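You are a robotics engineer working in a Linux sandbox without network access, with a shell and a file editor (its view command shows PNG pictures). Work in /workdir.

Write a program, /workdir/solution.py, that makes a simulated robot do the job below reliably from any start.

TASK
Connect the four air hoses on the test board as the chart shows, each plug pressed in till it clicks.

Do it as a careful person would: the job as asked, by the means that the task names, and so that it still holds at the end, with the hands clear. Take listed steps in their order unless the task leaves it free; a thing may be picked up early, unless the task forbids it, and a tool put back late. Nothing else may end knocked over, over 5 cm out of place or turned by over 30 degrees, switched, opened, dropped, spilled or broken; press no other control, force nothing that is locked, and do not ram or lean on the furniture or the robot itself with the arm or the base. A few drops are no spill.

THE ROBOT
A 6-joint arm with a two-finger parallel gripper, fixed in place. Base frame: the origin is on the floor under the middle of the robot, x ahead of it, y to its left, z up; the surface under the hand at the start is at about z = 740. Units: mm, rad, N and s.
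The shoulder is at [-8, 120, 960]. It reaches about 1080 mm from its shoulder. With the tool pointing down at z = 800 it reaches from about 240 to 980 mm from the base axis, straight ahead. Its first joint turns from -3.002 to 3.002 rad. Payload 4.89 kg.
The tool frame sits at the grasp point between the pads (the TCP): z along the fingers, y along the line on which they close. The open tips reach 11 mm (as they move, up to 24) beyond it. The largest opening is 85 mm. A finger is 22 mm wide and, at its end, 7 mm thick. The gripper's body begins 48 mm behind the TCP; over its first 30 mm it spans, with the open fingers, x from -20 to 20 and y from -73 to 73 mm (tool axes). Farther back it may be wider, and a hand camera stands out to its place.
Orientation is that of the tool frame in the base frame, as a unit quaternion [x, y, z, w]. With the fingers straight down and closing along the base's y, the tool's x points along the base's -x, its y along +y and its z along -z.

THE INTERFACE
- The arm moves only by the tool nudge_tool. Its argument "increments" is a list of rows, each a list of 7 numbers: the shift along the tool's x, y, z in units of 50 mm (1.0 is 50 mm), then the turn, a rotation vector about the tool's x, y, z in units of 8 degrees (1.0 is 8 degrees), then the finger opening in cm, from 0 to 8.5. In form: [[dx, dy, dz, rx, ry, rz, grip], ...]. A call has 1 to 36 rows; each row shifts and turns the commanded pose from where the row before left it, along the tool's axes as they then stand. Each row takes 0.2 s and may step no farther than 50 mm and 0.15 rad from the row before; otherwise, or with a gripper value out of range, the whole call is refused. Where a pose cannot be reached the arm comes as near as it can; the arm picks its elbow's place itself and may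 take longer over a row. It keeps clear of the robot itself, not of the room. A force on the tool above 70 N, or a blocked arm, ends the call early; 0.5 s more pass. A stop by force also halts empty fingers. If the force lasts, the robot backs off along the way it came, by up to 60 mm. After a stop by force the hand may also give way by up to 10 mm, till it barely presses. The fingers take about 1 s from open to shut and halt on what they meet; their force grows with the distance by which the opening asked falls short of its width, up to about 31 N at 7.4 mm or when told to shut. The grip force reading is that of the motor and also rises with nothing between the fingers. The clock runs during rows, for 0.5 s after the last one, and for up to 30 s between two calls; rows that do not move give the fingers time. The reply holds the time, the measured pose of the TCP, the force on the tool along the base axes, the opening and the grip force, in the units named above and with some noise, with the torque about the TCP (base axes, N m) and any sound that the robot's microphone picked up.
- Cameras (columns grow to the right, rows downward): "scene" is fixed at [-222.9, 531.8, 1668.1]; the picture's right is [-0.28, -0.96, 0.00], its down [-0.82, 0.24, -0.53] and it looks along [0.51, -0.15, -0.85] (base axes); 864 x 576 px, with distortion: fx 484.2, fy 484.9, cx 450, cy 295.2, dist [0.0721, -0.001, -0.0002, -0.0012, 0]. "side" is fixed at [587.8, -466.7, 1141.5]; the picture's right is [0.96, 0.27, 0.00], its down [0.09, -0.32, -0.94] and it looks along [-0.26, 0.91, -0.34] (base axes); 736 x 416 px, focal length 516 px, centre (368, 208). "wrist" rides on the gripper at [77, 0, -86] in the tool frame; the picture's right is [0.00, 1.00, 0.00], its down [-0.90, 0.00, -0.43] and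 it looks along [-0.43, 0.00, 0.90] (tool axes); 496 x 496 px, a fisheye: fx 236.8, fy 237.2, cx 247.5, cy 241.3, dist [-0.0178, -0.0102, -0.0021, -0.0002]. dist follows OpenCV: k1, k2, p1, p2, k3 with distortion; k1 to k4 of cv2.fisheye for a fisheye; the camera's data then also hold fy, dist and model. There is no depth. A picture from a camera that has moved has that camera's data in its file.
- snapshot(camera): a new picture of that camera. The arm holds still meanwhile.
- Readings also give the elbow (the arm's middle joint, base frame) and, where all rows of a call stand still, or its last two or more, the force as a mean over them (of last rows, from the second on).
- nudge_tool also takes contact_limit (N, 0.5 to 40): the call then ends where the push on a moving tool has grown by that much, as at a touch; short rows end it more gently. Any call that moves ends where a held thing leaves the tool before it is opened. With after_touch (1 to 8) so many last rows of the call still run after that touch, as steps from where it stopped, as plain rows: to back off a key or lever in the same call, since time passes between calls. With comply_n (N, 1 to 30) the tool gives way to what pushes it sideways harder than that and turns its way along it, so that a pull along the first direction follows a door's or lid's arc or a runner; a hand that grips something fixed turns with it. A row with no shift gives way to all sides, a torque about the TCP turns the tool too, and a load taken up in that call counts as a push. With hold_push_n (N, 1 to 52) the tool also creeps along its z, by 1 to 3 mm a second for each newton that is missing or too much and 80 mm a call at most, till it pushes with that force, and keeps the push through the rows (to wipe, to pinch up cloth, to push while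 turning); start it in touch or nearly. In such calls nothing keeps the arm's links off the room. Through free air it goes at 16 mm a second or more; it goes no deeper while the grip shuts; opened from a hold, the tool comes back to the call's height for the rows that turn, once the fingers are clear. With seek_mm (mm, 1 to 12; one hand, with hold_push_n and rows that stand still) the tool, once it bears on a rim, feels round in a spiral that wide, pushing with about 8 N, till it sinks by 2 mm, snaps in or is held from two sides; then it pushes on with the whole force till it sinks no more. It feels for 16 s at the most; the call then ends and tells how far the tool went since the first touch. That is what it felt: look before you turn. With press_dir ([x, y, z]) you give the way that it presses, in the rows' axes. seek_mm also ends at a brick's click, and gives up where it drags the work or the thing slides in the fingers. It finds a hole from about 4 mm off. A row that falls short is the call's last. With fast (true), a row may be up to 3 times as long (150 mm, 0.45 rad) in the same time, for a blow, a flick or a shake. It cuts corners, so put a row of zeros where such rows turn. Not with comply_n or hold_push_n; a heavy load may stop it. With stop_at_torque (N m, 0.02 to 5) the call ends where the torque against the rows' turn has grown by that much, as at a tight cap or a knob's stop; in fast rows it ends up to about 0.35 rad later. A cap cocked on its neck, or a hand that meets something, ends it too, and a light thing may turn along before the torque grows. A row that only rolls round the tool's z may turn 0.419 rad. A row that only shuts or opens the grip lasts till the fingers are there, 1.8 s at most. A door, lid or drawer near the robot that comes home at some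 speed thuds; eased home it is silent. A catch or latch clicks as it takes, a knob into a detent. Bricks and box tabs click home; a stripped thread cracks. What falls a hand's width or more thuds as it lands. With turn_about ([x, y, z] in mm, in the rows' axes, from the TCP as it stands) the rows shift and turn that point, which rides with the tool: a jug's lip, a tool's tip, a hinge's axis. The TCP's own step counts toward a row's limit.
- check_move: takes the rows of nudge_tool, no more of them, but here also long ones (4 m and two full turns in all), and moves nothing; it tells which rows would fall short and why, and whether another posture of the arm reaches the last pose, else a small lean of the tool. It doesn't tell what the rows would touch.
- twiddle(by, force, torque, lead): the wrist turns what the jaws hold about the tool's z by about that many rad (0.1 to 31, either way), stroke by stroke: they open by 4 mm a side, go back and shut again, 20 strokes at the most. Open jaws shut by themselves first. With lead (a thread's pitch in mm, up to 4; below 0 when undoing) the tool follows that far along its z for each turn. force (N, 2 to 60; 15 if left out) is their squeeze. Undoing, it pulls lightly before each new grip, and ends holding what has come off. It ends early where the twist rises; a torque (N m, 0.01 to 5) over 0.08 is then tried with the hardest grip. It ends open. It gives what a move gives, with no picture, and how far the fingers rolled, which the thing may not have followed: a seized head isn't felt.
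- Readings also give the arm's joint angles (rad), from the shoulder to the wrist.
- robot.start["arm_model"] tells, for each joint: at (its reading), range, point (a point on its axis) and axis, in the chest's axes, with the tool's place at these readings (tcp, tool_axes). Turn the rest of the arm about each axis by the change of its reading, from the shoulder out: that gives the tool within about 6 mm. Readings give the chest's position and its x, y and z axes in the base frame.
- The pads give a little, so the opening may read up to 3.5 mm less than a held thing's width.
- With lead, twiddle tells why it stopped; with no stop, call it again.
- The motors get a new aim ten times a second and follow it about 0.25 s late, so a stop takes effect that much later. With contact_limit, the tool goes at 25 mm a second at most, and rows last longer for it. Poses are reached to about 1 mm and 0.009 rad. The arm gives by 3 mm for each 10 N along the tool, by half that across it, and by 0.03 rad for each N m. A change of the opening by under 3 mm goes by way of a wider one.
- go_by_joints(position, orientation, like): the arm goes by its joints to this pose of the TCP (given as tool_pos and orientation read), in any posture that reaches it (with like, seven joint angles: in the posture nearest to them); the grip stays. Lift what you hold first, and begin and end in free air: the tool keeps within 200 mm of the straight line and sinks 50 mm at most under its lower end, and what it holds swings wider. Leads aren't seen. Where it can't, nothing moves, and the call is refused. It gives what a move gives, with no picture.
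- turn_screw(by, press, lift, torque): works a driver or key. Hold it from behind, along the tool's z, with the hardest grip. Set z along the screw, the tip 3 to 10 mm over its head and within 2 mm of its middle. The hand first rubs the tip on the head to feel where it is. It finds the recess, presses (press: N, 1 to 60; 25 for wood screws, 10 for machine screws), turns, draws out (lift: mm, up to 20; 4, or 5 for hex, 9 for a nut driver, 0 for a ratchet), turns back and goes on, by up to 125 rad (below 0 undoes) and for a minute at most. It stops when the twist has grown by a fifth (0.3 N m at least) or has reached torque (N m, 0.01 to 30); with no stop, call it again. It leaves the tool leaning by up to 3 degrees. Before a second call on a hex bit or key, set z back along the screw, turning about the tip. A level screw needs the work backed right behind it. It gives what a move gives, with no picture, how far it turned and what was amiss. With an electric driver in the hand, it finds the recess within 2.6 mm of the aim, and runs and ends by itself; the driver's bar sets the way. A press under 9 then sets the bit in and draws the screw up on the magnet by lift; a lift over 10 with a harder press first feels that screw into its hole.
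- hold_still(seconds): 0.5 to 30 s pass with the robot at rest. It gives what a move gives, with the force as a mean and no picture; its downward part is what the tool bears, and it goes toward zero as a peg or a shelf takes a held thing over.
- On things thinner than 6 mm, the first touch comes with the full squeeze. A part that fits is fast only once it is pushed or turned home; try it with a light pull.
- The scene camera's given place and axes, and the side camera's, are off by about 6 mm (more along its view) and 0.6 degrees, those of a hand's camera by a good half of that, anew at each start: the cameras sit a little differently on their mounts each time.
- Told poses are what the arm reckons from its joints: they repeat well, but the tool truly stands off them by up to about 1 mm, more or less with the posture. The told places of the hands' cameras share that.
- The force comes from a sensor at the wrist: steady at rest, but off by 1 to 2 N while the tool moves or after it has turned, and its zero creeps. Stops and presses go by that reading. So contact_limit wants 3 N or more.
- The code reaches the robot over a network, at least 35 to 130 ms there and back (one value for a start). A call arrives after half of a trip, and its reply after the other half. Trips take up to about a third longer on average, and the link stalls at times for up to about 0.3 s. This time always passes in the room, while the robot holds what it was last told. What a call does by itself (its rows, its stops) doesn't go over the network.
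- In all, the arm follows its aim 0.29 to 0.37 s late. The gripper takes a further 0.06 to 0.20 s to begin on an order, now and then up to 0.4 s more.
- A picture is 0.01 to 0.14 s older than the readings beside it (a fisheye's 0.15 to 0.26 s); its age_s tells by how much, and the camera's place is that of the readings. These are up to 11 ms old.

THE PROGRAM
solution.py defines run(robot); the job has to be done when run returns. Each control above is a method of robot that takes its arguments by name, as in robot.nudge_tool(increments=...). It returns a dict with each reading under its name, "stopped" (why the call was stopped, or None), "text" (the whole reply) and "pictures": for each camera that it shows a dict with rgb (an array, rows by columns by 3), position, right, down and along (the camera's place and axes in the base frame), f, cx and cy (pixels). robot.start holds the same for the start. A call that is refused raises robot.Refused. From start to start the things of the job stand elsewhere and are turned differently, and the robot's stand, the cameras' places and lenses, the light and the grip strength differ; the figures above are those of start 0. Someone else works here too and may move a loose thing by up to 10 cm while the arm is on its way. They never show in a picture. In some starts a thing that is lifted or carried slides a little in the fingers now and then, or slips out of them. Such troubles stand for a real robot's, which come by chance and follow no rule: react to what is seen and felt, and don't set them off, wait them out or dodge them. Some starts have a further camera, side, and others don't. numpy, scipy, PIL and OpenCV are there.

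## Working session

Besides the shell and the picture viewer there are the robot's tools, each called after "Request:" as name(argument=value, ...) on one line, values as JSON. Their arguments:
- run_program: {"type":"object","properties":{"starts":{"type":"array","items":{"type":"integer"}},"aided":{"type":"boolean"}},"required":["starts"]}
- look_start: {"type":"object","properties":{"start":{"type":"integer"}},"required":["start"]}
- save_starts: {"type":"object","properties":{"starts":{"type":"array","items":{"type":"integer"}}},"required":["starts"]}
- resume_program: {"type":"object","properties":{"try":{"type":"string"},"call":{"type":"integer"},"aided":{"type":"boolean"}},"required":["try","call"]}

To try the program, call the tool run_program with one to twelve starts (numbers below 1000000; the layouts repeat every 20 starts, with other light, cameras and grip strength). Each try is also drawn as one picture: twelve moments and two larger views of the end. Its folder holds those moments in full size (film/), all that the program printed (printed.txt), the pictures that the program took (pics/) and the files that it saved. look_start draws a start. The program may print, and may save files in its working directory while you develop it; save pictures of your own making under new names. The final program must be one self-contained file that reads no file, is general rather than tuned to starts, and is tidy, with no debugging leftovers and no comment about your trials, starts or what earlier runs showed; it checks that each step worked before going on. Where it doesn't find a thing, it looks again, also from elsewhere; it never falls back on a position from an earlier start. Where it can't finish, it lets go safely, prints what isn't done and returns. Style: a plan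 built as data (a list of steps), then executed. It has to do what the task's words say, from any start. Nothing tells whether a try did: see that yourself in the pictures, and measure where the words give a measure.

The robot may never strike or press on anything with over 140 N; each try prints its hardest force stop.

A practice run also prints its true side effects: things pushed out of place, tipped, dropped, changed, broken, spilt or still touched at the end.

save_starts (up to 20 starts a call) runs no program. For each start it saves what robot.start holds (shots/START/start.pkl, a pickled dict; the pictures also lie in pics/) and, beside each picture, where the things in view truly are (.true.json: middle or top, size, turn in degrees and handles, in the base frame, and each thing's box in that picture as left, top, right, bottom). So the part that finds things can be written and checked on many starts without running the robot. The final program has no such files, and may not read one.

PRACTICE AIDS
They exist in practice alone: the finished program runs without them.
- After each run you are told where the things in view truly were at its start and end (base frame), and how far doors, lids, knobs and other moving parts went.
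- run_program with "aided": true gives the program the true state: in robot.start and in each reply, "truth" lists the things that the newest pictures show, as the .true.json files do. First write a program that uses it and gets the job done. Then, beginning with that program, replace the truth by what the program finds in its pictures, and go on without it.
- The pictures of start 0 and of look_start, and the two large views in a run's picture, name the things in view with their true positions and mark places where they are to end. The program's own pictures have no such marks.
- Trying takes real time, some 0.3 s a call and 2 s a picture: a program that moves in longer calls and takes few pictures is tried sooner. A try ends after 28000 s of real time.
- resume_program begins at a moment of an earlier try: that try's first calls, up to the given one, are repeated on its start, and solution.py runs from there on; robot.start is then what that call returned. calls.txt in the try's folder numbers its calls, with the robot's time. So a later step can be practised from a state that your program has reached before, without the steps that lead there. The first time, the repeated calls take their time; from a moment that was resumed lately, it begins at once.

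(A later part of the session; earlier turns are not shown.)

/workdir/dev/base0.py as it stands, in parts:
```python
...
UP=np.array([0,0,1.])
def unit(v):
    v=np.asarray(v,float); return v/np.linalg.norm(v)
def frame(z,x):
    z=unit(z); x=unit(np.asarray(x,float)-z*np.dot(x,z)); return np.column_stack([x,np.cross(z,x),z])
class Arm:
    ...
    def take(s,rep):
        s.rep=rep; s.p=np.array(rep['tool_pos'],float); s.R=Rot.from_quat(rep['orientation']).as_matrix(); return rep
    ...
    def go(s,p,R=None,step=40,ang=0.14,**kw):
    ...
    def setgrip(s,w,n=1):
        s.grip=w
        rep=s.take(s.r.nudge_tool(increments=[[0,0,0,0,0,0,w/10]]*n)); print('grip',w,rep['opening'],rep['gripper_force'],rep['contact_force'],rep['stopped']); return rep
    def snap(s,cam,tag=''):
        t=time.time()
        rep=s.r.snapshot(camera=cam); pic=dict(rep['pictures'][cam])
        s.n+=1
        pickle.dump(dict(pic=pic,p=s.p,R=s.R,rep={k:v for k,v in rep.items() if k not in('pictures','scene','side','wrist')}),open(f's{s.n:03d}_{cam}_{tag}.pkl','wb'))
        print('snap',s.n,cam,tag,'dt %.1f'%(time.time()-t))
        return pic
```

```bash
cd /workdir; ls runs/003_start0 runs/003_start0/pics runs/003_start0/film; grep -v "^\[{" runs/003_start0/printed.txt | cut -c1-400 | head -70; cat runs/003_start0/calls.txt | cut -c1-200| head
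```

```text
runs/003_start0:
calls.txt
film
film.png
pics
printed.txt
s001_wrist_a.pkl
s002_scene_.pkl
s003_side_.pkl
s004_wrist_b.pkl
s005_wrist_c.pkl
s006_wrist_d.pkl
s007_wrist_d.pkl
s008_wrist_d.pkl
s009_wrist_d.pkl
s010_wrist_e.pkl
s011_wrist_e.pkl
s012_wrist_e.pkl
s013_wrist_e.pkl
s014_wrist_f.pkl
s015_scene_.pkl
s016_side_.pkl
s017_wrist_.pkl
s018_scene_.pkl
s019_side_.pkl
solution.py

runs/003_start0/film:
00_0s.png
01_2s.png
02_2s.png
03_7s.png
04_13s.png
05_13s.png
06_18s.png
07_18s.png
08_19s.png
09_21s.png
10_21s.png
11_21s.png

runs/003_start0/pics:
000_scene.json
000_scene.png
000_side.json
000_side.png
000_wrist.json
000_wrist.png
002_wrist.json
002_wrist.png
003_scene.json
003_scene.png
004_side.json
004_side.png
006_wrist.json
006_wrist.png
008_wrist.json
008_wrist.png
011_wrist.json
011_wrist.png
013_wrist.json
013_wrist.png
015_wrist.json
015_wrist.png
017_wrist.json
017_wrist.png
020_wrist.json
020_wrist.png
022_wrist.json
022_wrist.png
024_wrist.json
024_wrist.png
026_wrist.json
026_wrist.png
029_wrist.json
029_wrist.png
030_scene.json
030_scene.png
031_side.json
031_side.png
033_wrist.json
033_wrist.png
034_scene.json
034_scene.png
035_side.json
035_side.png
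['Refused', 'start']
go [301.  305.7 951.6] -> [301.3, 305.5, 951.1] F [-0.2, 0.9, 1.8] open 85.3 None clock 2.0 dt 1.1 dR 0.0011 None
snap 1 wrist a dt 1.4
dict_keys(['stopped', 'text', 'clock', 'tool_pos', 'orientation', 'contact_force', 'wrist_torque', 'opening', 'gripper_force', 'joint angles', 'elbow', "joints allow a turn about the tool's z of", 'chest position', 'chest axes', 'truth', 'pictures']) <class 'dict'> []
clock: 2.0
tool_pos: [301.3, 305.5, 951.1]
orientation: [-0.36, 0.933, 0.001, 0.003]
contact_force: [-0.2, 0.9, 1.8]
wrist_torque: [-0.2, -0.03, -0.08]
opening: 85.3
gripper_force: 0.0
joint angles: [0.55, -0.194, 0.0, 2.253, 2.065, 1.569, -0.187]
elbow: [-14.0, -37.2, 1377.0]
joints allow a turn about the tool's z of: [3.142, -2.793]
chest position: [-0.0, -0.1, 959.9]
chest axes: [[1.0, 0.0, -0.0001], [0.0, 1.0, -0.0001], [0.0001, 0.0001, 1.0]]
snap 2 scene  dt 1.5
snap 3 side  dt 0.7
go [390.7 252.  888.5] -> [390.2, 252.5, 888.8] F [-0.8, 0.8, 2.2] open 85.3 None clock 4.0 dt 0.8 dR 0.0042 None
snap 4 wrist b dt 1.0
go [256.5 400.2 888.5] -> [256.2, 400.0, 887.8] F [-0.4, 0.4, 2.6] open 85.3 None clock 6.0 dt 1.2 dR 0.0041 None
snap 5 wrist c dt 1.1
go [275.6 431.  846.5] -> [275.3, 431.4, 846.4] F [-0.4, 1.4, 2.8] open 85.3 None clock 7.3 dt 0.8 dR 0.0081 None
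snap 6 wrist d dt 1.4
go [322.5 379.1 846.5] -> [322.4, 379.1, 845.7] F [-0.4, 0.6, 2.2] open 85.3 None clock 8.6 dt 0.8 dR 0.0121 None
snap 7 wrist d dt 0.9
go [376.2 319.8 846.5] -> [376.4, 318.9, 847.7] F [-0.9, 0.6, 2.4] open 85.3 None clock 10.1 dt 0.7 dR 0.0011 None
snap 8 wrist d dt 0.9
go [423.2 267.9 846.5] -> [422.8, 267.9, 846.6] F [-0.8, 1.1, 2.4] open 85.3 None clock 11.4 dt 0.6 dR 0.0011 None
snap 9 wrist d dt 0.9
go [371.3 220.9 846.5] -> [371.0, 221.2, 846.0] F [-0.6, 1.2, 2.0] open 85.3 None clock 12.7 dt 0.7 dR 0.0053 None
snap 10 wrist e dt 1.5
go [324.3 272.8 846.5] -> [324.6, 273.6, 846.8] F [-0.8, 0.6, 2.4] open 85.3 None clock 14.0 dt 0.8 dR 0.0075 None
snap 11 wrist e dt 0.9
go [270.7 332.1 846.5] -> [270.6, 332.2, 847.1] F [-0.2, 0.5, 2.3] open 85.3 None clock 15.2 dt 0.6 dR 0.0051 None
snap 12 wrist e dt 0.9
go [223.7 384.  846.5] -> [223.7, 384.2, 845.8] F [-0.4, 0.9, 1.9] open 85.3 None clock 16.5 dt 0.6 dR 0.0043 None
snap 13 wrist e dt 1.0
go [313.2 316.7 851. ] -> [313.6, 316.8, 851.3] F [-0.5, 0.1, 4.5] open 85.3 None clock 18.4 dt 0.9 dR 0.0091 None
snap 14 wrist f dt 1.6
snap 15 scene  dt 1.3
snap 16 side  dt 0.7
grip 15 15.0 0.1 [0.0, -0.3, 3.2] None
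snap 17 wrist  dt 0.9
snap 18 scene  dt 1.3
snap 19 side  dt 0.7
{'stopped': None, 'text': "would fall short: row 2, 3 (row 2: the arm would meet the robot's body; short by 364.0 mm and 0.0 rad; another posture of the arm reaches the last pose)", 'would fall short': "row 2, 3 (row 2: the arm would meet the robot's body; short by 364.0 mm and 0.0 rad; another posture of the arm reaches the last pose)", 'truth': [{'name': 'blue air hose', 'centre': [681.0, 184.0,
1 2.0 s nudge_tool
2 2.1 s snapshot
3 2.3 s snapshot
4 2.4 s snapshot
5 4.0 s nudge_tool
6 4.1 s snapshot
7 6.0 s nudge_tool
8 6.2 s snapshot
9 7.3 s nudge_tool
10 7.5 s snapshot
```

View /workdir/runs/003_start0/film.png

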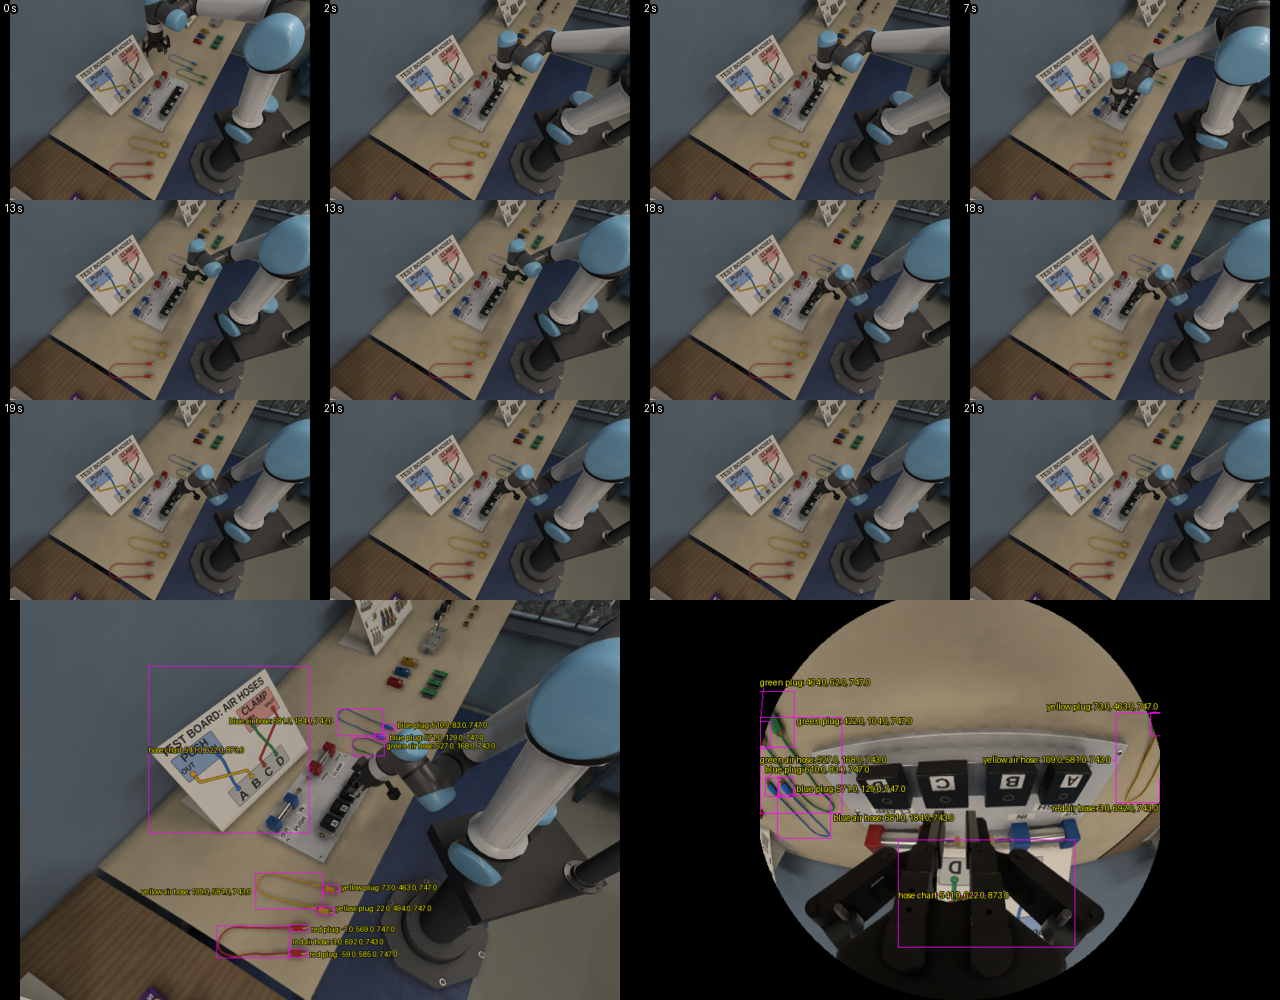

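```bash
cd /workdir; python3 -c "
import cv2,numpy as np
d='runs/003_start0/pics/'
ims=[cv2.imread(d+f'{i:03d}_wrist.png') for i in (2,6,11,15,22,33)]
cv2.imwrite('v/a.png',np.vstack([np.hstack(ims[:3]),np.hstack(ims[3:])]))
im=cv2.imread(d+'035_side.png')
cv2.imwrite('v/b.png',cv2.resize(im[30:300,200:560],None,fx=3,fy=3,interpolation=cv2.INTER_CUBIC))
"
```

```text
(no output)
```

View /workdir/v/a.png

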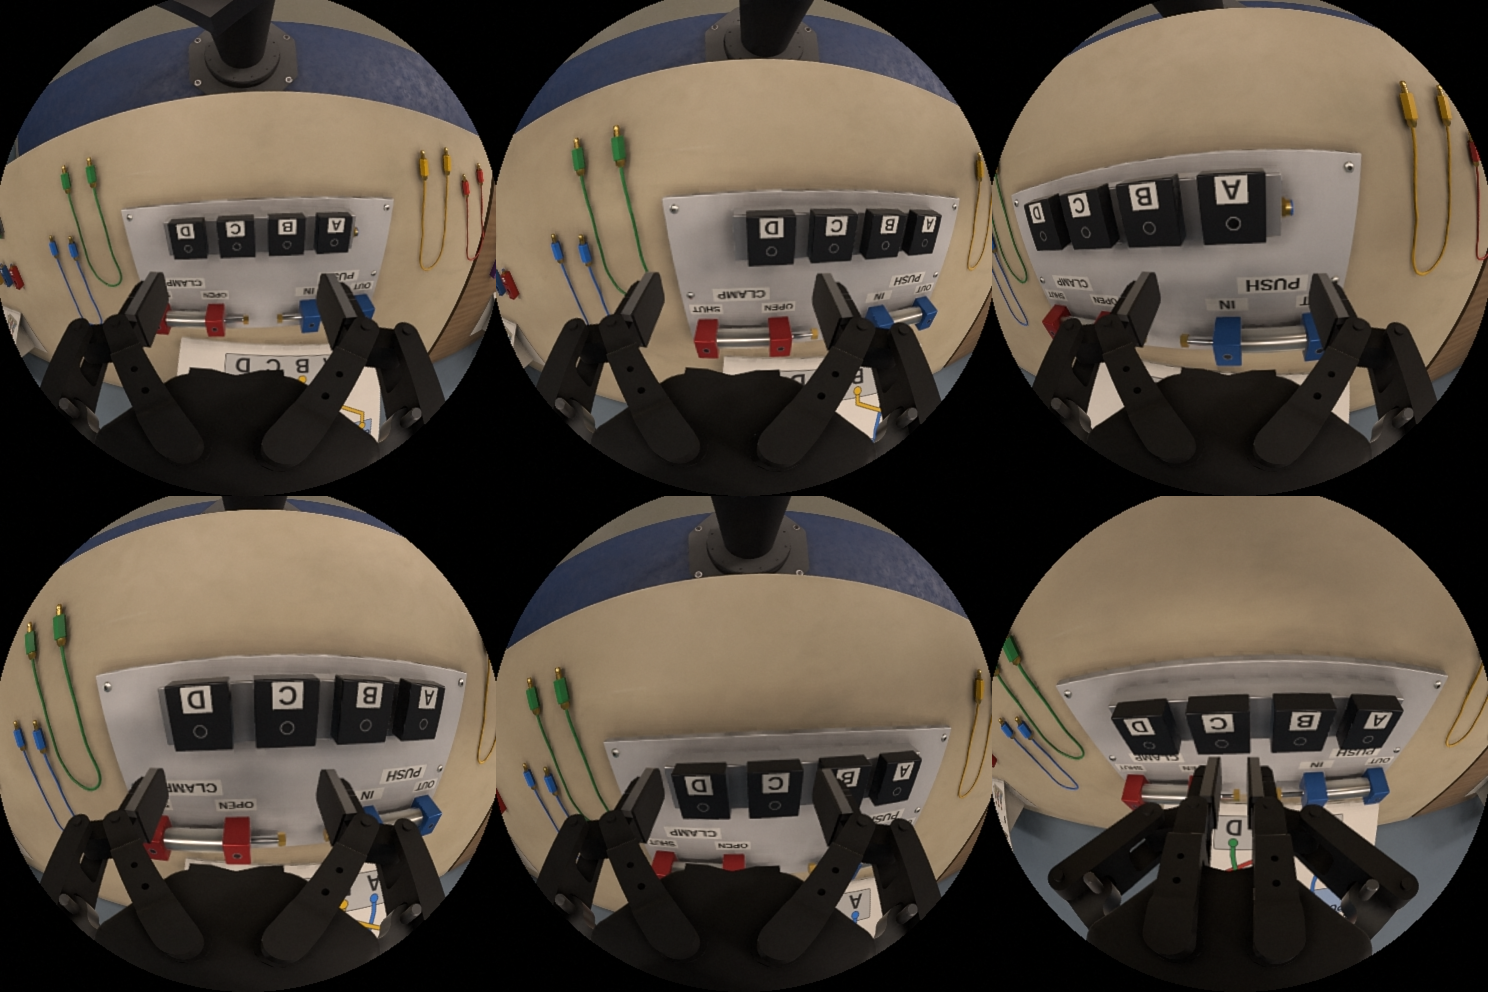

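View /workdir/v/b.png

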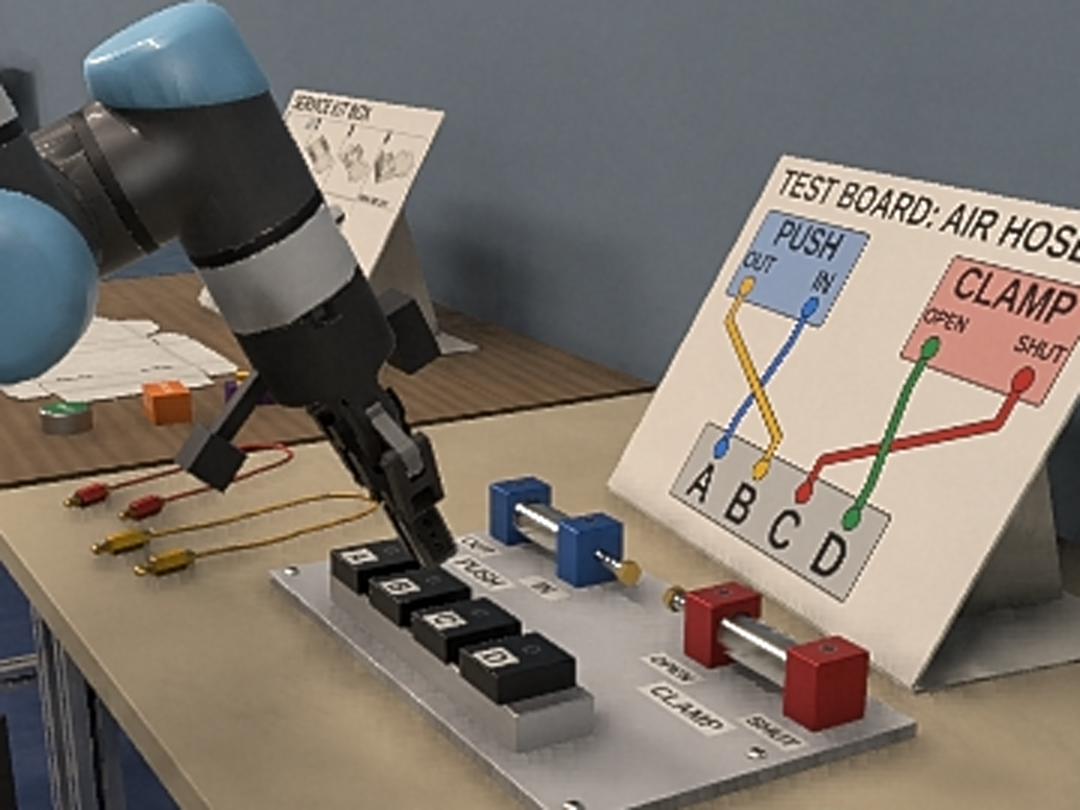

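```bash
cd /workdir; cat > dev/cam0.py <<'EOF'
import numpy as np, cv2, pickle, glob
from scipy.spatial.transform import Rotation as Rot
class Cam:
    def __init__(s,pic):
        s.pic=pic; s.rgb=pic['rgb']; s.p=np.array(pic['position'],float)
        s.R=Rot.from_matrix(np.column_stack([pic['right'],pic['down'],pic['along']])).as_matrix()
        s.f=np.array([pic['f'],pic.get('fy',pic['f'])]); s.c=np.array([pic['cx'],pic['cy']])
        s.k=np.array(pic.get('dist',np.zeros(5)),float); s.fish=pic.get('model')=='fisheye'
    def proj(s,P,fix=None):
        q=(np.asarray(P,float)-s.p)@s.R
        if fix is not None: q=(q-fix[:3])@Rot.from_rotvec(fix[3:6]).as_matrix()
        x,y,z=q[...,0],q[...,1],q[...,2]
        if s.fish:
            r=np.hypot(x,y)+1e-9; t=np.arctan2(r,z); t2=t*t; k=s.k
            d=t*(1+t2*(k[0]+t2*(k[1]+t2*(k[2]+t2*k[3]))))/r
            return np.stack([x*d,y*d],-1)*s.f+s.c
        x=x/z;y=y/z;r2=x*x+y*y;k=s.k
        g=1+r2*(k[0]+r2*(k[1]+r2*k[4]))
        return np.stack([x*g+2*k[2]*x*y+k[3]*(r2+2*x*x),y*g+k[2]*(r2+2*y*y)+2*k[3]*x*y],-1)*s.f+s.c
    def sample(s,P,fix=None):
        uv=s.proj(P,fix).astype(np.float32)
        return cv2.remap(s.rgb,uv[...,0],uv[...,1],cv2.INTER_CUBIC)
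def load(d,pat='*wrist*'):
    out=[]
    for f in sorted(glob.glob(d+'/s'+pat+'.pkl')):
        x=pickle.load(open(f,'rb')); c=Cam(x['pic']); c.tp=x['p']; c.tR=x['R']; c.name=f; c.rep=x.get('rep'); out.append(c)
    return out
def save(n,rgb): cv2.imwrite(n,np.ascontiguousarray(rgb[...,::-1]))
EOF
cat > dev/m1.py <<'EOF'
import sys; sys.path.insert(0,'dev')
from cam0 import *
C=load('runs/003_start0')
for c in C: print(np.round(c.tR.T@(c.p-c.tp),2), np.round(Rot.from_matrix(c.tR.T@c.R).as_rotvec(),4))
v=np.array([0.74,0.67,0]);v/=np.linalg.norm(v); u=np.array([v[1],-v[0],0]); c0=np.array([350,350,0.])
a,b=np.meshgrid(np.arange(-220,220,1/3),np.arange(110,-170,-1/3))
P=c0+a[...,None]*u+b[...,None]*v
im=C[1].sample(P+[0,0,784]); im2=C[2].sample(P+[0,0,784])
save('v/a.png',np.where((a>0)[...,None],im,im2))
EOF
python3 dev/m1.py
```

```text
[ 77.08   0.85 -87.69] [-0.352  -0.3483  1.5408]
[ 76.77   1.18 -87.05] [-0.3489 -0.3504  1.5411]
[ 76.74   1.04 -87.28] [-0.3497 -0.3502  1.5411]
[ 76.58   0.73 -86.97] [-0.3527 -0.3476  1.5422]
[ 76.19   0.99 -86.87] [-0.3478 -0.3503  1.5412]
[ 76.39   1.02 -86.98] [-0.3473 -0.3486  1.5421]
[ 76.17   0.96 -87.18] [-0.3477 -0.3481  1.542 ]
[ 76.19   0.52 -87.02] [-0.3479 -0.3453  1.5427]
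[ 76.71   0.35 -86.96] [-0.3522 -0.3474  1.5416]
[ 7.655e+01  2.000e-02 -8.677e+01] [-0.3521 -0.3449  1.5413]
[ 76.21  -0.1  -87.03] [-0.354  -0.3462  1.5415]
[ 76.42   1.   -86.4 ] [-0.3493 -0.3513  1.5414]
[ 76.05   0.71 -86.68] [-0.3486 -0.3473  1.5431]
```

View /workdir/v/a.png

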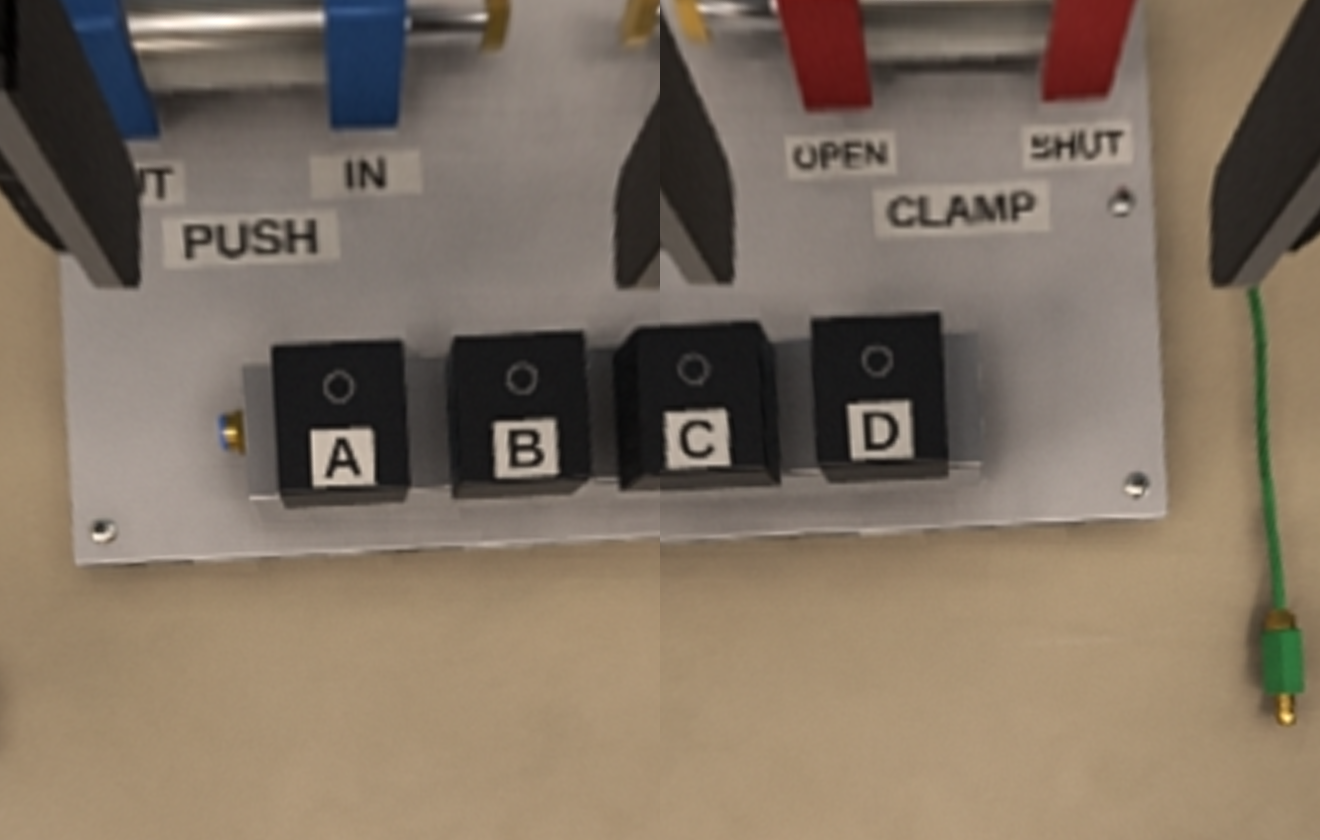

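```bash
cd /workdir; python3 - <<'EOF'
s=open('dev/base0.py').read()
s=s.replace("""        rep=s.r.snapshot(camera=cam); pic=dict(rep['pictures'][cam])""","""        if cam=='wrist': s.take(s.r.hold_still(seconds=0.6))
        rep=s.r.snapshot(camera=cam); pic=dict(rep['pictures'][cam])
        if s.n==0: print([k for k in rep])""")
s+='''
    def look(s,target,dist,tilt,h,tag='',off=0.08):
        z=np.cos(tilt)*-UP+np.sin(tilt)*h
        x=-(np.cos(tilt)*h+np.sin(tilt)*UP)
        R=frame(z,x)
        d=unit(z-off*x)
        p=target-d*dist-R@np.array([77,0,-86.])
        rep=s.go(p,R)
        s.snap('wrist',tag)
        return rep
def rz(v,a): return Rot.from_rotvec([0,0,a]).apply(v)
'''
open('dev/base0.py','w').write(s)
EOF
cat > dev/e2.py <<'EOF'
def run(robot):
    a=Arm(robot)
    v=rz(unit([0.74,0.67,0]),0.045); u=np.array([v[1],-v[0],0])
    c=np.array([350,350,785.])+v*10
    a.go(a.p-v*100)
    a.look(c,280,0.0,v,'a')
    a.look(c+v*30,230,0.0,rz(v,np.pi/2),'b')
    a.look(c+v*30+u*100,170,0.0,rz(v,np.pi/2),'b')
    a.look(c+v*30+u*110,160,0.0,v,'b')
    a.look(c+v*30-u*110,160,0.0,v,'b')
    a.look(c+v*30-u*100,170,0.0,rz(v,-np.pi/2),'b')
    a.look(c+v*30,230,0.0,rz(v,-np.pi/2),'b')
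    a.look(c-v*30,170,0.0,v,'b')
    a.look(c-v*20-u*80,220,0.5,rz(v,-0.6),'c')
    a.look(c+v*20-u*100,220,0.5,rz(v,0.6),'c')
    a.look(c+v*20+u*100,220,0.5,rz(v,-0.6),'c')
    a.look(c-v*20+u*80,220,0.5,rz(v,0.6),'c')
    a.go(a.p+UP*100)
    n=rz([0,-1,0],np.radians(-45))
    P=np.array([464.,62,747])
    a.look(P,200,0.0,-n,'p')
    a.look(P,150,0.0,-n,'p')
    a.look(P,150,0.4,rz(n,np.pi/2),'p')
    a.look(P,150,0.0,-n,'p')
    a.go(a.p+UP*100)
    R=frame(-UP,[-1,0,0])
    a.go([500,-100,950],R); a.setgrip(15);a.snap('side','g');a.snap('scene','g')
    a.go([500,-130,950],frame(-UP,[0,-1,0])); a.snap('side','g');a.snap('scene','g')
    a.setgrip(40);a.snap('side','g');a.snap('wrist','g')
    a.setgrip(85);a.snap('side','g');a.snap('wrist','g')
    a.setgrip(0);a.snap('side','g');a.snap('wrist','g')
EOF
cat dev/base0.py dev/e2.py > solution.py
```

```text
(no output)
```

Request:
run_program(starts=[0])

```text
start 0: the program ran to its end; ended at 82 s after 70 calls; force stops 0; side effects: none; picture: runs/004_start0/film.png
truly, at the start (base frame, mm): blue air hose middle [681.0, 184.0, 743.0]; blue plug middle [571.0, 129.0, 747.0], turned -49.0 degrees; blue plug middle [610.0, 83.0, 747.0], turned -49.0 degrees; yellow air hose middle [109.0, 581.0, 743.0]; yellow plug middle [22.0, 494.0, 747.0], turned -31.0 degrees; yellow plug middle [73.0, 463.0, 747.0], turned -31.0 degrees; red air hose middle [3.0, 692.0, 743.0]; red plug middle [-59.0, 585.0, 747.0], turned -16.0 degrees; red plug middle [-1.0, 569.0, 747.0], turned -16.0 degrees; green air hose middle [527.0, 168.0, 743.0]; green plug middle [422.0, 104.0, 747.0], turned -45.0 degrees; green plug middle [464.0, 62.0, 747.0], turned -45.0 degrees; hose chart middle [541.0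, 622.0, 873.0], turned -53.0 degrees
truly, at the end (base frame, mm): blue air hose middle [681.0, 184.0, 743.0]; blue plug middle [571.0, 129.0, 747.0], turned -49.0 degrees; blue plug middle [610.0, 83.0, 747.0], turned -49.0 degrees; yellow air hose middle [109.0, 581.0, 743.0]; yellow plug middle [22.0, 494.0, 747.0], turned -31.0 degrees; yellow plug middle [73.0, 463.0, 747.0], turned -31.0 degrees; red air hose middle [3.0, 692.0, 743.0]; red plug middle [-59.0, 585.0, 747.0], turned -16.0 degrees; red plug middle [-1.0, 569.0, 747.0], turned -16.0 degrees; green air hose middle [527.0, 168.0, 743.0]; green plug middle [422.0, 104.0, 747.0], turned -45.0 degrees; green plug middle [464.0, 62.0, 747.0], turned -45.0 degrees; seal plate middle [738.0, -136.0, 756.0], turned -45.0 degrees; seal plate middle [781.0, -180.0, 756.0], turned -45.0 degrees; seal rest middle [781.0, -180.0, 747.0], turned -45.0 degrees; seal plate middle [825.0, -224.0, 756.0], turned -45.0 degrees
4
go [346.6 501.5 858.5] -> [346.9, 501.7, 858.5] F [-0.2, 0.7, 2.7] open 85.3 None clock 18.7 dt 1.1 dR 0.0031 None
snap 5 wrist b dt 2.0
go [352.7 404.1 868.5] -> [352.2, 404.3, 868.5] F [0.3, 0.2, -2.5] open 85.3 None clock 23.2 dt 2.0 dR 0.0079 None
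snap 6 wrist b dt 2.1
go [419.7 336.5 928.3] -> [419.4, 336.4, 927.8] F [0.7, -0.5, -2.7] open 85.3 None clock 26.0 dt 0.9 dR 0.0045 None
snap 7 wrist b dt 2.4
go [380.9 380.6 868.5] -> [381.0, 380.8, 868.8] F [-0.5, 0.3, 3.3] open 85.3 None clock 30.5 dt 1.8 dR 0.0006 None
snap 8 wrist b dt 2.4
go [275.1 397.7 930.5] -> [275.0, 396.7, 931.0] F [0.3, -0.3, 1.8] open 85.3 None clock 33.8 dt 1.3 dR 0.0055 None
snap 9 wrist c dt 2.3
go [298.7 430.6 930.5] -> [298.9, 431.1, 929.9] F [-0.5, 0.5, 5.3] open 85.3 None clock 37.7 dt 1.7 dR 0.0039 None
snap 10 wrist c dt 2.8
go [430.2 298.  930.5] -> [430.4, 297.6, 930.3] F [0.1, -0.9, 2.3] open 85.3 None clock 41.6 dt 1.6 dR 0.0015 None
snap 11 wrist c dt 2.3
go [397.  274.6 930.5] -> [397.3, 273.7, 930.8] F [-0.6, 1.0, 5.2] open 85.3 None clock 45.5 dt 1.3 dR 0.0037 None
snap 12 wrist c dt 1.7
go [ 397.2  273.8 1030.7] -> [397.0, 274.5, 1030.7] F [-0.3, 0.6, 5.1] open 85.3 None clock 48.2 dt 0.8 dR 0.0028 None
go [507.2 105.2 860.4] -> [506.5, 104.7, 859.5] F [-0.4, 1.0, 2.2] open 85.3 None clock 50.3 dt 1.6 dR 0.0063 None
snap 13 wrist p dt 2.1
go [510.  108.  810.5] -> [509.9, 107.7, 811.0] F [-0.8, 0.8, 2.6] open 85.3 None clock 52.8 dt 0.7 dR 0.0021 None
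snap 14 wrist p dt 2.0
go [488.9  37.1 830.8] -> [489.2, 37.6, 830.5] F [0.6, -1.0, -1.8] open 85.3 None clock 57.3 dt 2.3 dR 0.0041 None
snap 15 wrist p dt 2.1
go [510.  108.  810.5] -> [509.9, 107.7, 811.0] F [-0.5, 0.5, 2.8] open 85.3 None clock 61.9 dt 1.7 dR 0.0045 None
snap 16 wrist p dt 2.3
go [510.  107.2 910.9] -> [509.6, 107.7, 910.9] F [-0.3, 0.9, 2.2] open 85.3 None clock 64.6 dt 0.7 dR 0.0000 None
go [ 500. -100.  950.] -> [500.0, -99.9, 950.0] F [0.3, -0.1, -0.6] open 85.3 None clock 66.5 dt 1.0 dR 0.0069 None
grip 15 15.0 0.1 [0.3, 0.2, -0.6] None
snap 17 side g dt 1.4
snap 18 scene g dt 1.2
go [ 500. -130.  950.] -> [500.8, -130.0, 949.6] F [-0.7, 1.6, 4.1] open 15.0 None clock 71.9 dt 1.8 dR 0.0086 None
snap 19 side g dt 0.9
snap 20 scene g dt 1.2
grip 40 40.1 0.1 [-0.7, 1.1, 3.9] None
snap 21 side g dt 0.7
snap 22 wrist g dt 1.9
grip 85 85.3 0.0 [-0.8, 1.0, 4.2] None
snap 23 side g dt 0.8
snap 24 wrist g dt 2.0
grip 0 0.0 22.2 [-0.9, 0.8, 4.2] None
snap 25 side g dt 0.9
snap 26 wrist g dt 1.6
```

```bash
cd /workdir; cat > dev/m2.py <<'EOF'
import sys; sys.path.insert(0,'dev')
from cam0 import *
C=load('runs/004_start0')
for c in C: print(np.round(c.tR.T@(c.p-c.tp),2), np.round(Rot.from_matrix(c.tR.T@c.R).as_rotvec(),4))
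v=np.array([0.74,0.67,0]);v/=np.linalg.norm(v); v=Rot.from_rotvec([0,0,0.045]).apply(v); u=np.array([v[1],-v[0],0]); c0=np.array([350,350,0.])
a,b=np.meshgrid(np.arange(-220,220,1/1.5),np.arange(160,-100,-1/1.5))
P=c0+a[...,None]*u+b[...,None]*v
ims=[C[i].sample(P+[0,0,785]) for i in (0,1,3,4,8,11)]
save('v/a.png',np.vstack([np.hstack(ims[i:i+2]) for i in (0,2,4)]))
EOF
python3 dev/m2.py
```

```text
[ 76.17   0.65 -86.85] [-0.3501 -0.3494  1.5413]
[ 76.17  -0.28 -86.8 ] [-0.3501 -0.3498  1.5422]
[ 75.97  -0.51 -86.82] [-0.349  -0.3498  1.5417]
[ 76.08   0.52 -86.96] [-0.3506 -0.3471  1.5422]
[ 76.29   0.78 -86.8 ] [-0.35   -0.3478  1.5416]
[ 77.7    0.19 -86.56] [-0.3502 -0.3471  1.5412]
[ 77.46   0.46 -86.79] [-0.3496 -0.3475  1.5432]
[ 76.     0.41 -86.84] [-0.351  -0.3463  1.5416]
[ 76.41   0.82 -86.85] [-0.3482 -0.3471  1.5429]
[ 75.58   0.34 -86.68] [-0.3492 -0.3492  1.5431]
[ 76.64   0.62 -86.88] [-0.35   -0.3472  1.5423]
[ 75.65   0.83 -86.18] [-0.3499 -0.3502  1.5418]
[ 76.25   1.13 -86.77] [-0.3491 -0.3495  1.5402]
[ 76.5    0.66 -86.74] [-0.3513 -0.3499  1.5404]
[ 77.27   0.46 -87.27] [-0.3499 -0.3468  1.5427]
[ 76.16   0.85 -87.11] [-0.3495 -0.3478  1.5412]
[ 76.09   0.09 -87.14] [-0.3499 -0.3485  1.5415]
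[ 76.09   0.09 -87.14] [-0.3499 -0.3485  1.5416]
[ 76.09   0.09 -87.14] [-0.3499 -0.3485  1.5415]
```

View /workdir/v/a.png

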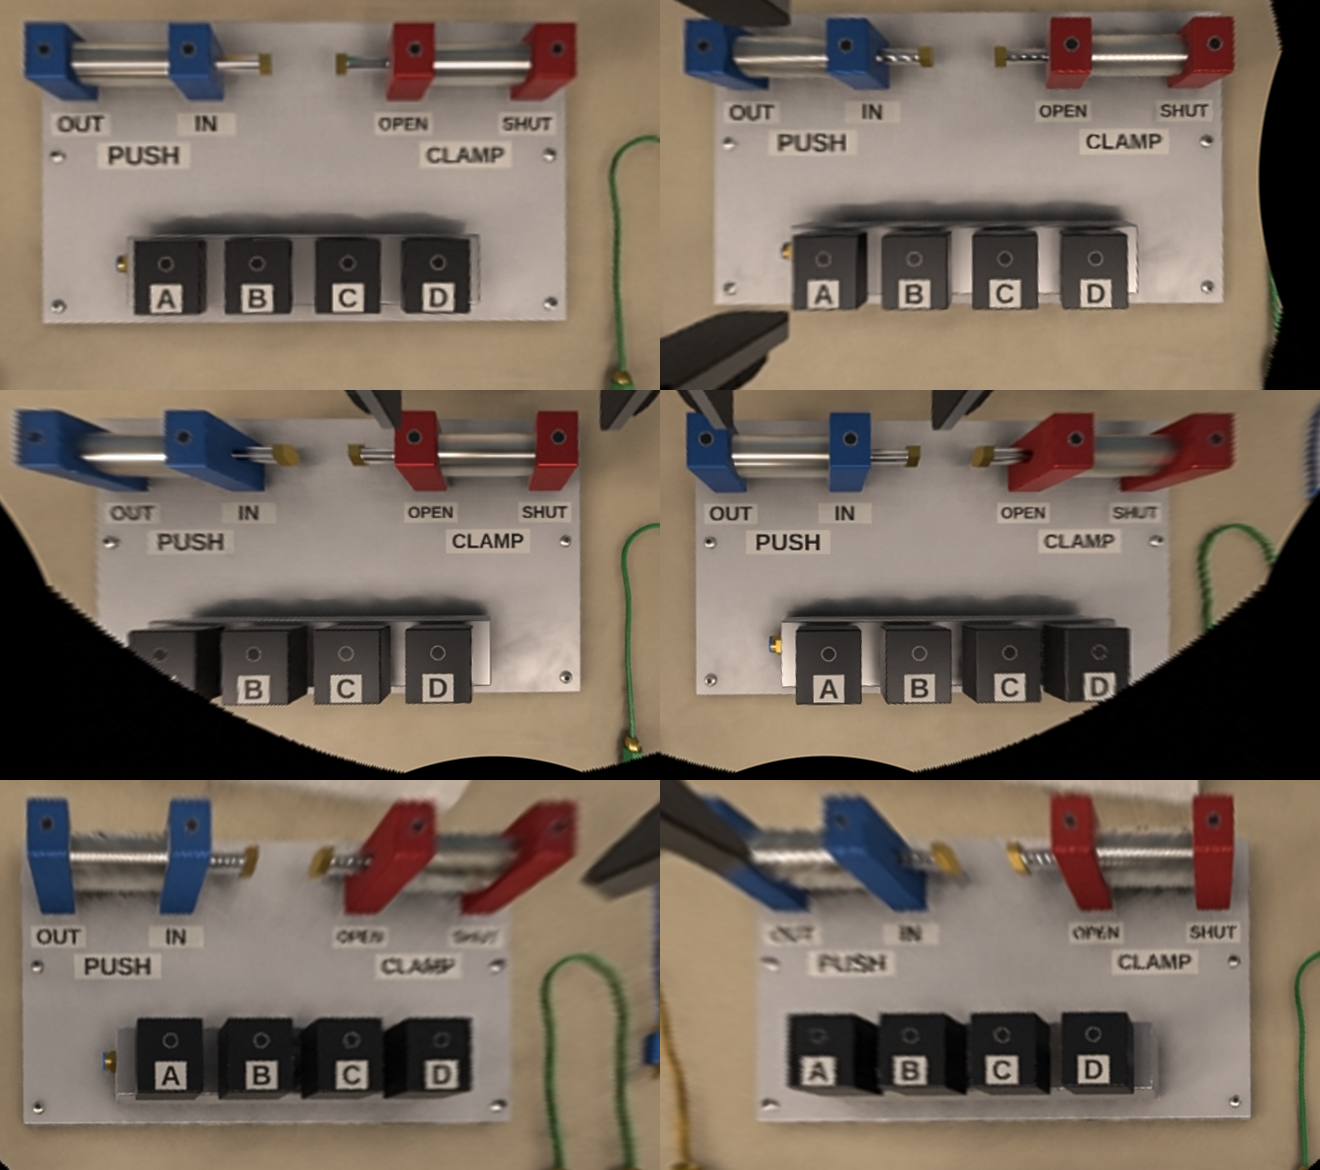

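```bash
cd /workdir; cat > dev/m3.py <<'EOF'
import sys; sys.path.insert(0,'dev')
from cam0 import *
from scipy.optimize import least_squares
C=load('runs/004_start0')[:12]
v=np.array([0.74,0.67,0]);v/=np.linalg.norm(v); v=Rot.from_rotvec([0,0,0.045]).apply(v); u=np.array([v[1],-v[0],0]); c0=np.array([350,350,0.])
B=np.column_stack([u,v,[0,0,1]])
def w(px,py,z): return c0+(px/1.5-220)*u+(160-py/1.5)*v+[0,0,z]
F={'A':w(166,264,786),'B':w(257,263,786),'C':w(347,263,786),'D':w(438,262,786),
   'lA':w(166,298,786),'lB':w(257,298,786),'lC':w(347,298,786),'lD':w(438,297,786),
   'OUT':w(47,50,790),'IN':w(189,50,790),'OPEN':w(414,50,790),'SHUT':w(555,50,790)}
names=list(F); X=np.array([F[n] for n in names])
S=4
def grid(h):
    a,b=np.meshgrid(np.arange(-h*S,h*S+1)/S,np.arange(-h*S,h*S+1)/S); return a,b
def tmpl(n):
    if n[0]=='l':
        a,b=grid(14); t=((abs(a)<10.5)&(abs(b)<10)).astype(np.float32)
    else:
        a,b=grid(7.5); r=np.hypot(a,b)
        t=np.where(r<3.9,-0.3 if len(n)==1 else -1.0,np.where(r<5.2,1 if len(n)==1 else 0.2,0)).astype(np.float32)
    return cv2.GaussianBlur(t,(0,0),0.6*S)
fix=np.zeros(6)
for it in range(4):
    obs=[];tiles=[]
    for i,c in enumerate(C):
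        row=[]
        for j,n in enumerate(names):
            t=tmpl(n); h=(t.shape[0]//2)/S+(5 if it<2 else 2)
            a,b=grid(h); P=X[j]+a[...,None]*u+b[...,None]*v
            im=c.sample(P,fix).astype(np.float32); g=im.mean(2) if n[0]=='l' or len(n)==1 else im.max(2)
            if n[0]=='l': g=cv2.morphologyEx(g,cv2.MORPH_CLOSE,np.ones((21,21)))
            r=cv2.matchTemplate(g,t,cv2.TM_CCOEFF_NORMED); y,x=np.unravel_index(r.argmax(),r.shape)
            row.append(cv2.resize(im[::-1],(100,100)))
            if r.max()>(0.9 if n[0]=='l' else 0.6) and 0<x<r.shape[1]-1 and 0<y<r.shape[0]-1:
                dx=(r[y,x-1]-r[y,x+1])/(2*(r[y,x-1]-2*r[y,x]+r[y,x+1]));dy=(r[y-1,x]-r[y+1,x])/(2*(r[y-1,x]-2*r[y,x]+r[y+1,x]))
                o=(np.array([x+dx,y+dy])-r.shape[0]//2)/S
                obs.append((i,j,c.proj(X[j]+o[0]*u+o[1]*v,fix),r.max()))
        tiles.append(np.hstack(row))
    def res(p):
        Y=p[6:].reshape(-1,3)
        return np.concatenate([C[i].proj(Y[j],p[:6]*[1,1,1,.01,.01,.01])-uv for i,j,uv,_ in obs]+[p[:6]/[20,20,20,5,5,5]])
    s=least_squares(res,np.r_[fix/[1,1,1,.01,.01,.01],X.ravel()],loss='soft_l1',f_scale=0.3)
    fix=s.x[:6]*[1,1,1,.01,.01,.01]; X=s.x[6:].reshape(-1,3)
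    r=s.fun[:-6].reshape(-1,2)
    print(len(obs),np.round(fix,4),np.sqrt((r**2).mean()),np.median(abs(r)))
for i in range(12):
    m=[k for k,o in enumerate(obs) if o[0]==i]; print(i,len(m),np.round(r[m].mean(0),2),np.round(r[m].std(0),2))
uu=X[3]+X[7]+X[11]-X[0]-X[4]-X[8]; uu[2]=0; uu/=np.linalg.norm(uu); vv=np.cross([0,0,1],uu); o=X[:4].mean(0)*[1,1,0]
print('origin',o,'yaw',np.degrees(np.arctan2(uu[1],uu[0])))
for n,x in zip(names,X): print(n,np.round([(x-o)@uu,(x-o)@vv,x[2]],2))
save('v/a.png',np.clip(np.vstack(tiles),0,255).astype('uint8'))
pickle.dump((o,uu,vv,fix),open('dev/b0.pkl','wb'))
EOF
python3 dev/m3.py
```

```text
82 [ 4.3200e+00  2.2262e+00 -5.4954e+00 -4.0000e-03 -6.1000e-03 -3.7000e-03] 0.14391580441292307 0.08646670118599786
95 [ 4.3946e+00  2.2811e+00 -5.6902e+00 -4.1000e-03 -6.4000e-03 -3.5000e-03] 0.15162790508372867 0.0994163216858226
93 [ 4.3765e+00  2.2686e+00 -5.7018e+00 -4.1000e-03 -6.3000e-03 -3.5000e-03] 0.1531866390674961 0.08863416604529561
94 [ 4.3884e+00  2.2807e+00 -5.6807e+00 -4.1000e-03 -6.4000e-03 -3.5000e-03] 0.15354658718507666 0.09682239630737399
0 8 [ 0.09 -0.05] [0.07 0.07]
1 10 [-0.05  0.1 ] [0.07 0.16]
2 7 [-0.04  0.07] [0.13 0.13]
3 7 [-0.21 -0.03] [0.13 0.12]
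4 8 [-0.15 -0.06] [0.07 0.04]
5 7 [-0.01  0.09] [0.07 0.07]
6 6 [ 0.07 -0.02] [0.06 0.13]
7 7 [ 0.14 -0.18] [0.11 0.09]
8 11 [0.21 0.16] [0.19 0.1 ]
9 8 [ 0.03 -0.11] [0.12 0.07]
10 6 [-0.02  0.02] [0.14 0.02]
11 9 [-0.1  -0.07] [0.11 0.09]
origin [324.87135101 354.65346098   0.        ] yaw 155.83081067672822
A [ 84.14 -32.   793.04]
B [ 28.05 -10.66 792.93]
C [-28.07  10.66 792.95]
D [-84.13  32.   793.  ]
lA [-17078.9     238.57  -5802.46]
lB [ 36.24  11.27 793.22]
lC [-19.62  32.5  793.2 ]
lD [-75.72  53.83 793.22]
OUT [ 108.4  -193.    793.38]
IN [  19.65 -159.39  793.18]
OPEN [-120.61 -106.01  793.12]
SHUT [-209.45  -72.27  792.98]
```

```bash
cd /workdir; sed -i 's/uu=X\[3\]+X\[7\]+X\[11\]-X\[0\]-X\[4\]-X\[8\]/uu=X[3]+X[11]-X[0]-X[8]/; s/0.9 if n\[0\]/0.8 if n[0]/' dev/m3.py; python3 dev/m3.py | tail -14
cat > dev/m4.py <<'EOF'
import sys; sys.path.insert(0,'dev')
from cam0 import *
C=load('runs/004_start0')
o,u,v,fix=pickle.load(open('dev/b0.pkl','rb'))
B=np.column_stack([u,v,[0,0,1]])
def box(c,im,lo,hi,col,S):
    import itertools
    pts=np.array(list(itertools.product(*zip(lo,hi))),float)
    for i in range(8):
        for j in range(i):
            if (pts[i]!=pts[j]).sum()==1:
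                L=o+np.linspace(pts[i],pts[j],20)@B.T
                q=(c.proj(L,fix)+.5)*S-.5
                cv2.polylines(im,[np.round(q*16).astype(np.int32)],False,col,1,cv2.LINE_AA,4)
ims=[]
for i in (8,11):
    c=C[i];S=3
    im=cv2.resize(c.rgb,None,fx=S,fy=S,interpolation=cv2.INTER_CUBIC)
    box(c,im,(-200,-45,740),(200,180,750),(255,0,255),S)
    box(c,im,(-125,-35,750),(125,15,773),(0,255,255),S)
    for x in (-90,-30,30,90): box(c,im,(x-22,-35,773),(x+22,15,793),(0,255,0),S)
    for x in (-170,-75,75,170): box(c,im,(x-13,124,750),(x+13,160,793),(255,255,0),S)
    ims.append(im[250:800])
save('v/a.png',np.vstack(ims))
EOF
python3 dev/m4.py
```

```text
11 10 [-0.09 -0.1 ] [0.1  0.14]
origin [324.8671589  354.64813009   0.        ] yaw -44.98322618197785
A [-9.0030e+01  2.0000e-02  7.9313e+02]
B [-30.     0.   793.04]
C [3.0020e+01 1.0000e-02 7.9306e+02]
D [ 9.001e+01 -3.000e-02  7.931e+02]
lA [-90.   -23.49 793.19]
lB [-29.98 -23.52 793.18]
lC [ 30.06 -23.49 793.15]
lD [ 89.99 -23.49 793.17]
OUT [-169.92  141.95  793.43]
IN [-75.   142.03 793.27]
OPEN [ 75.09 141.96 793.22]
SHUT [170.12 141.99 793.07]
```

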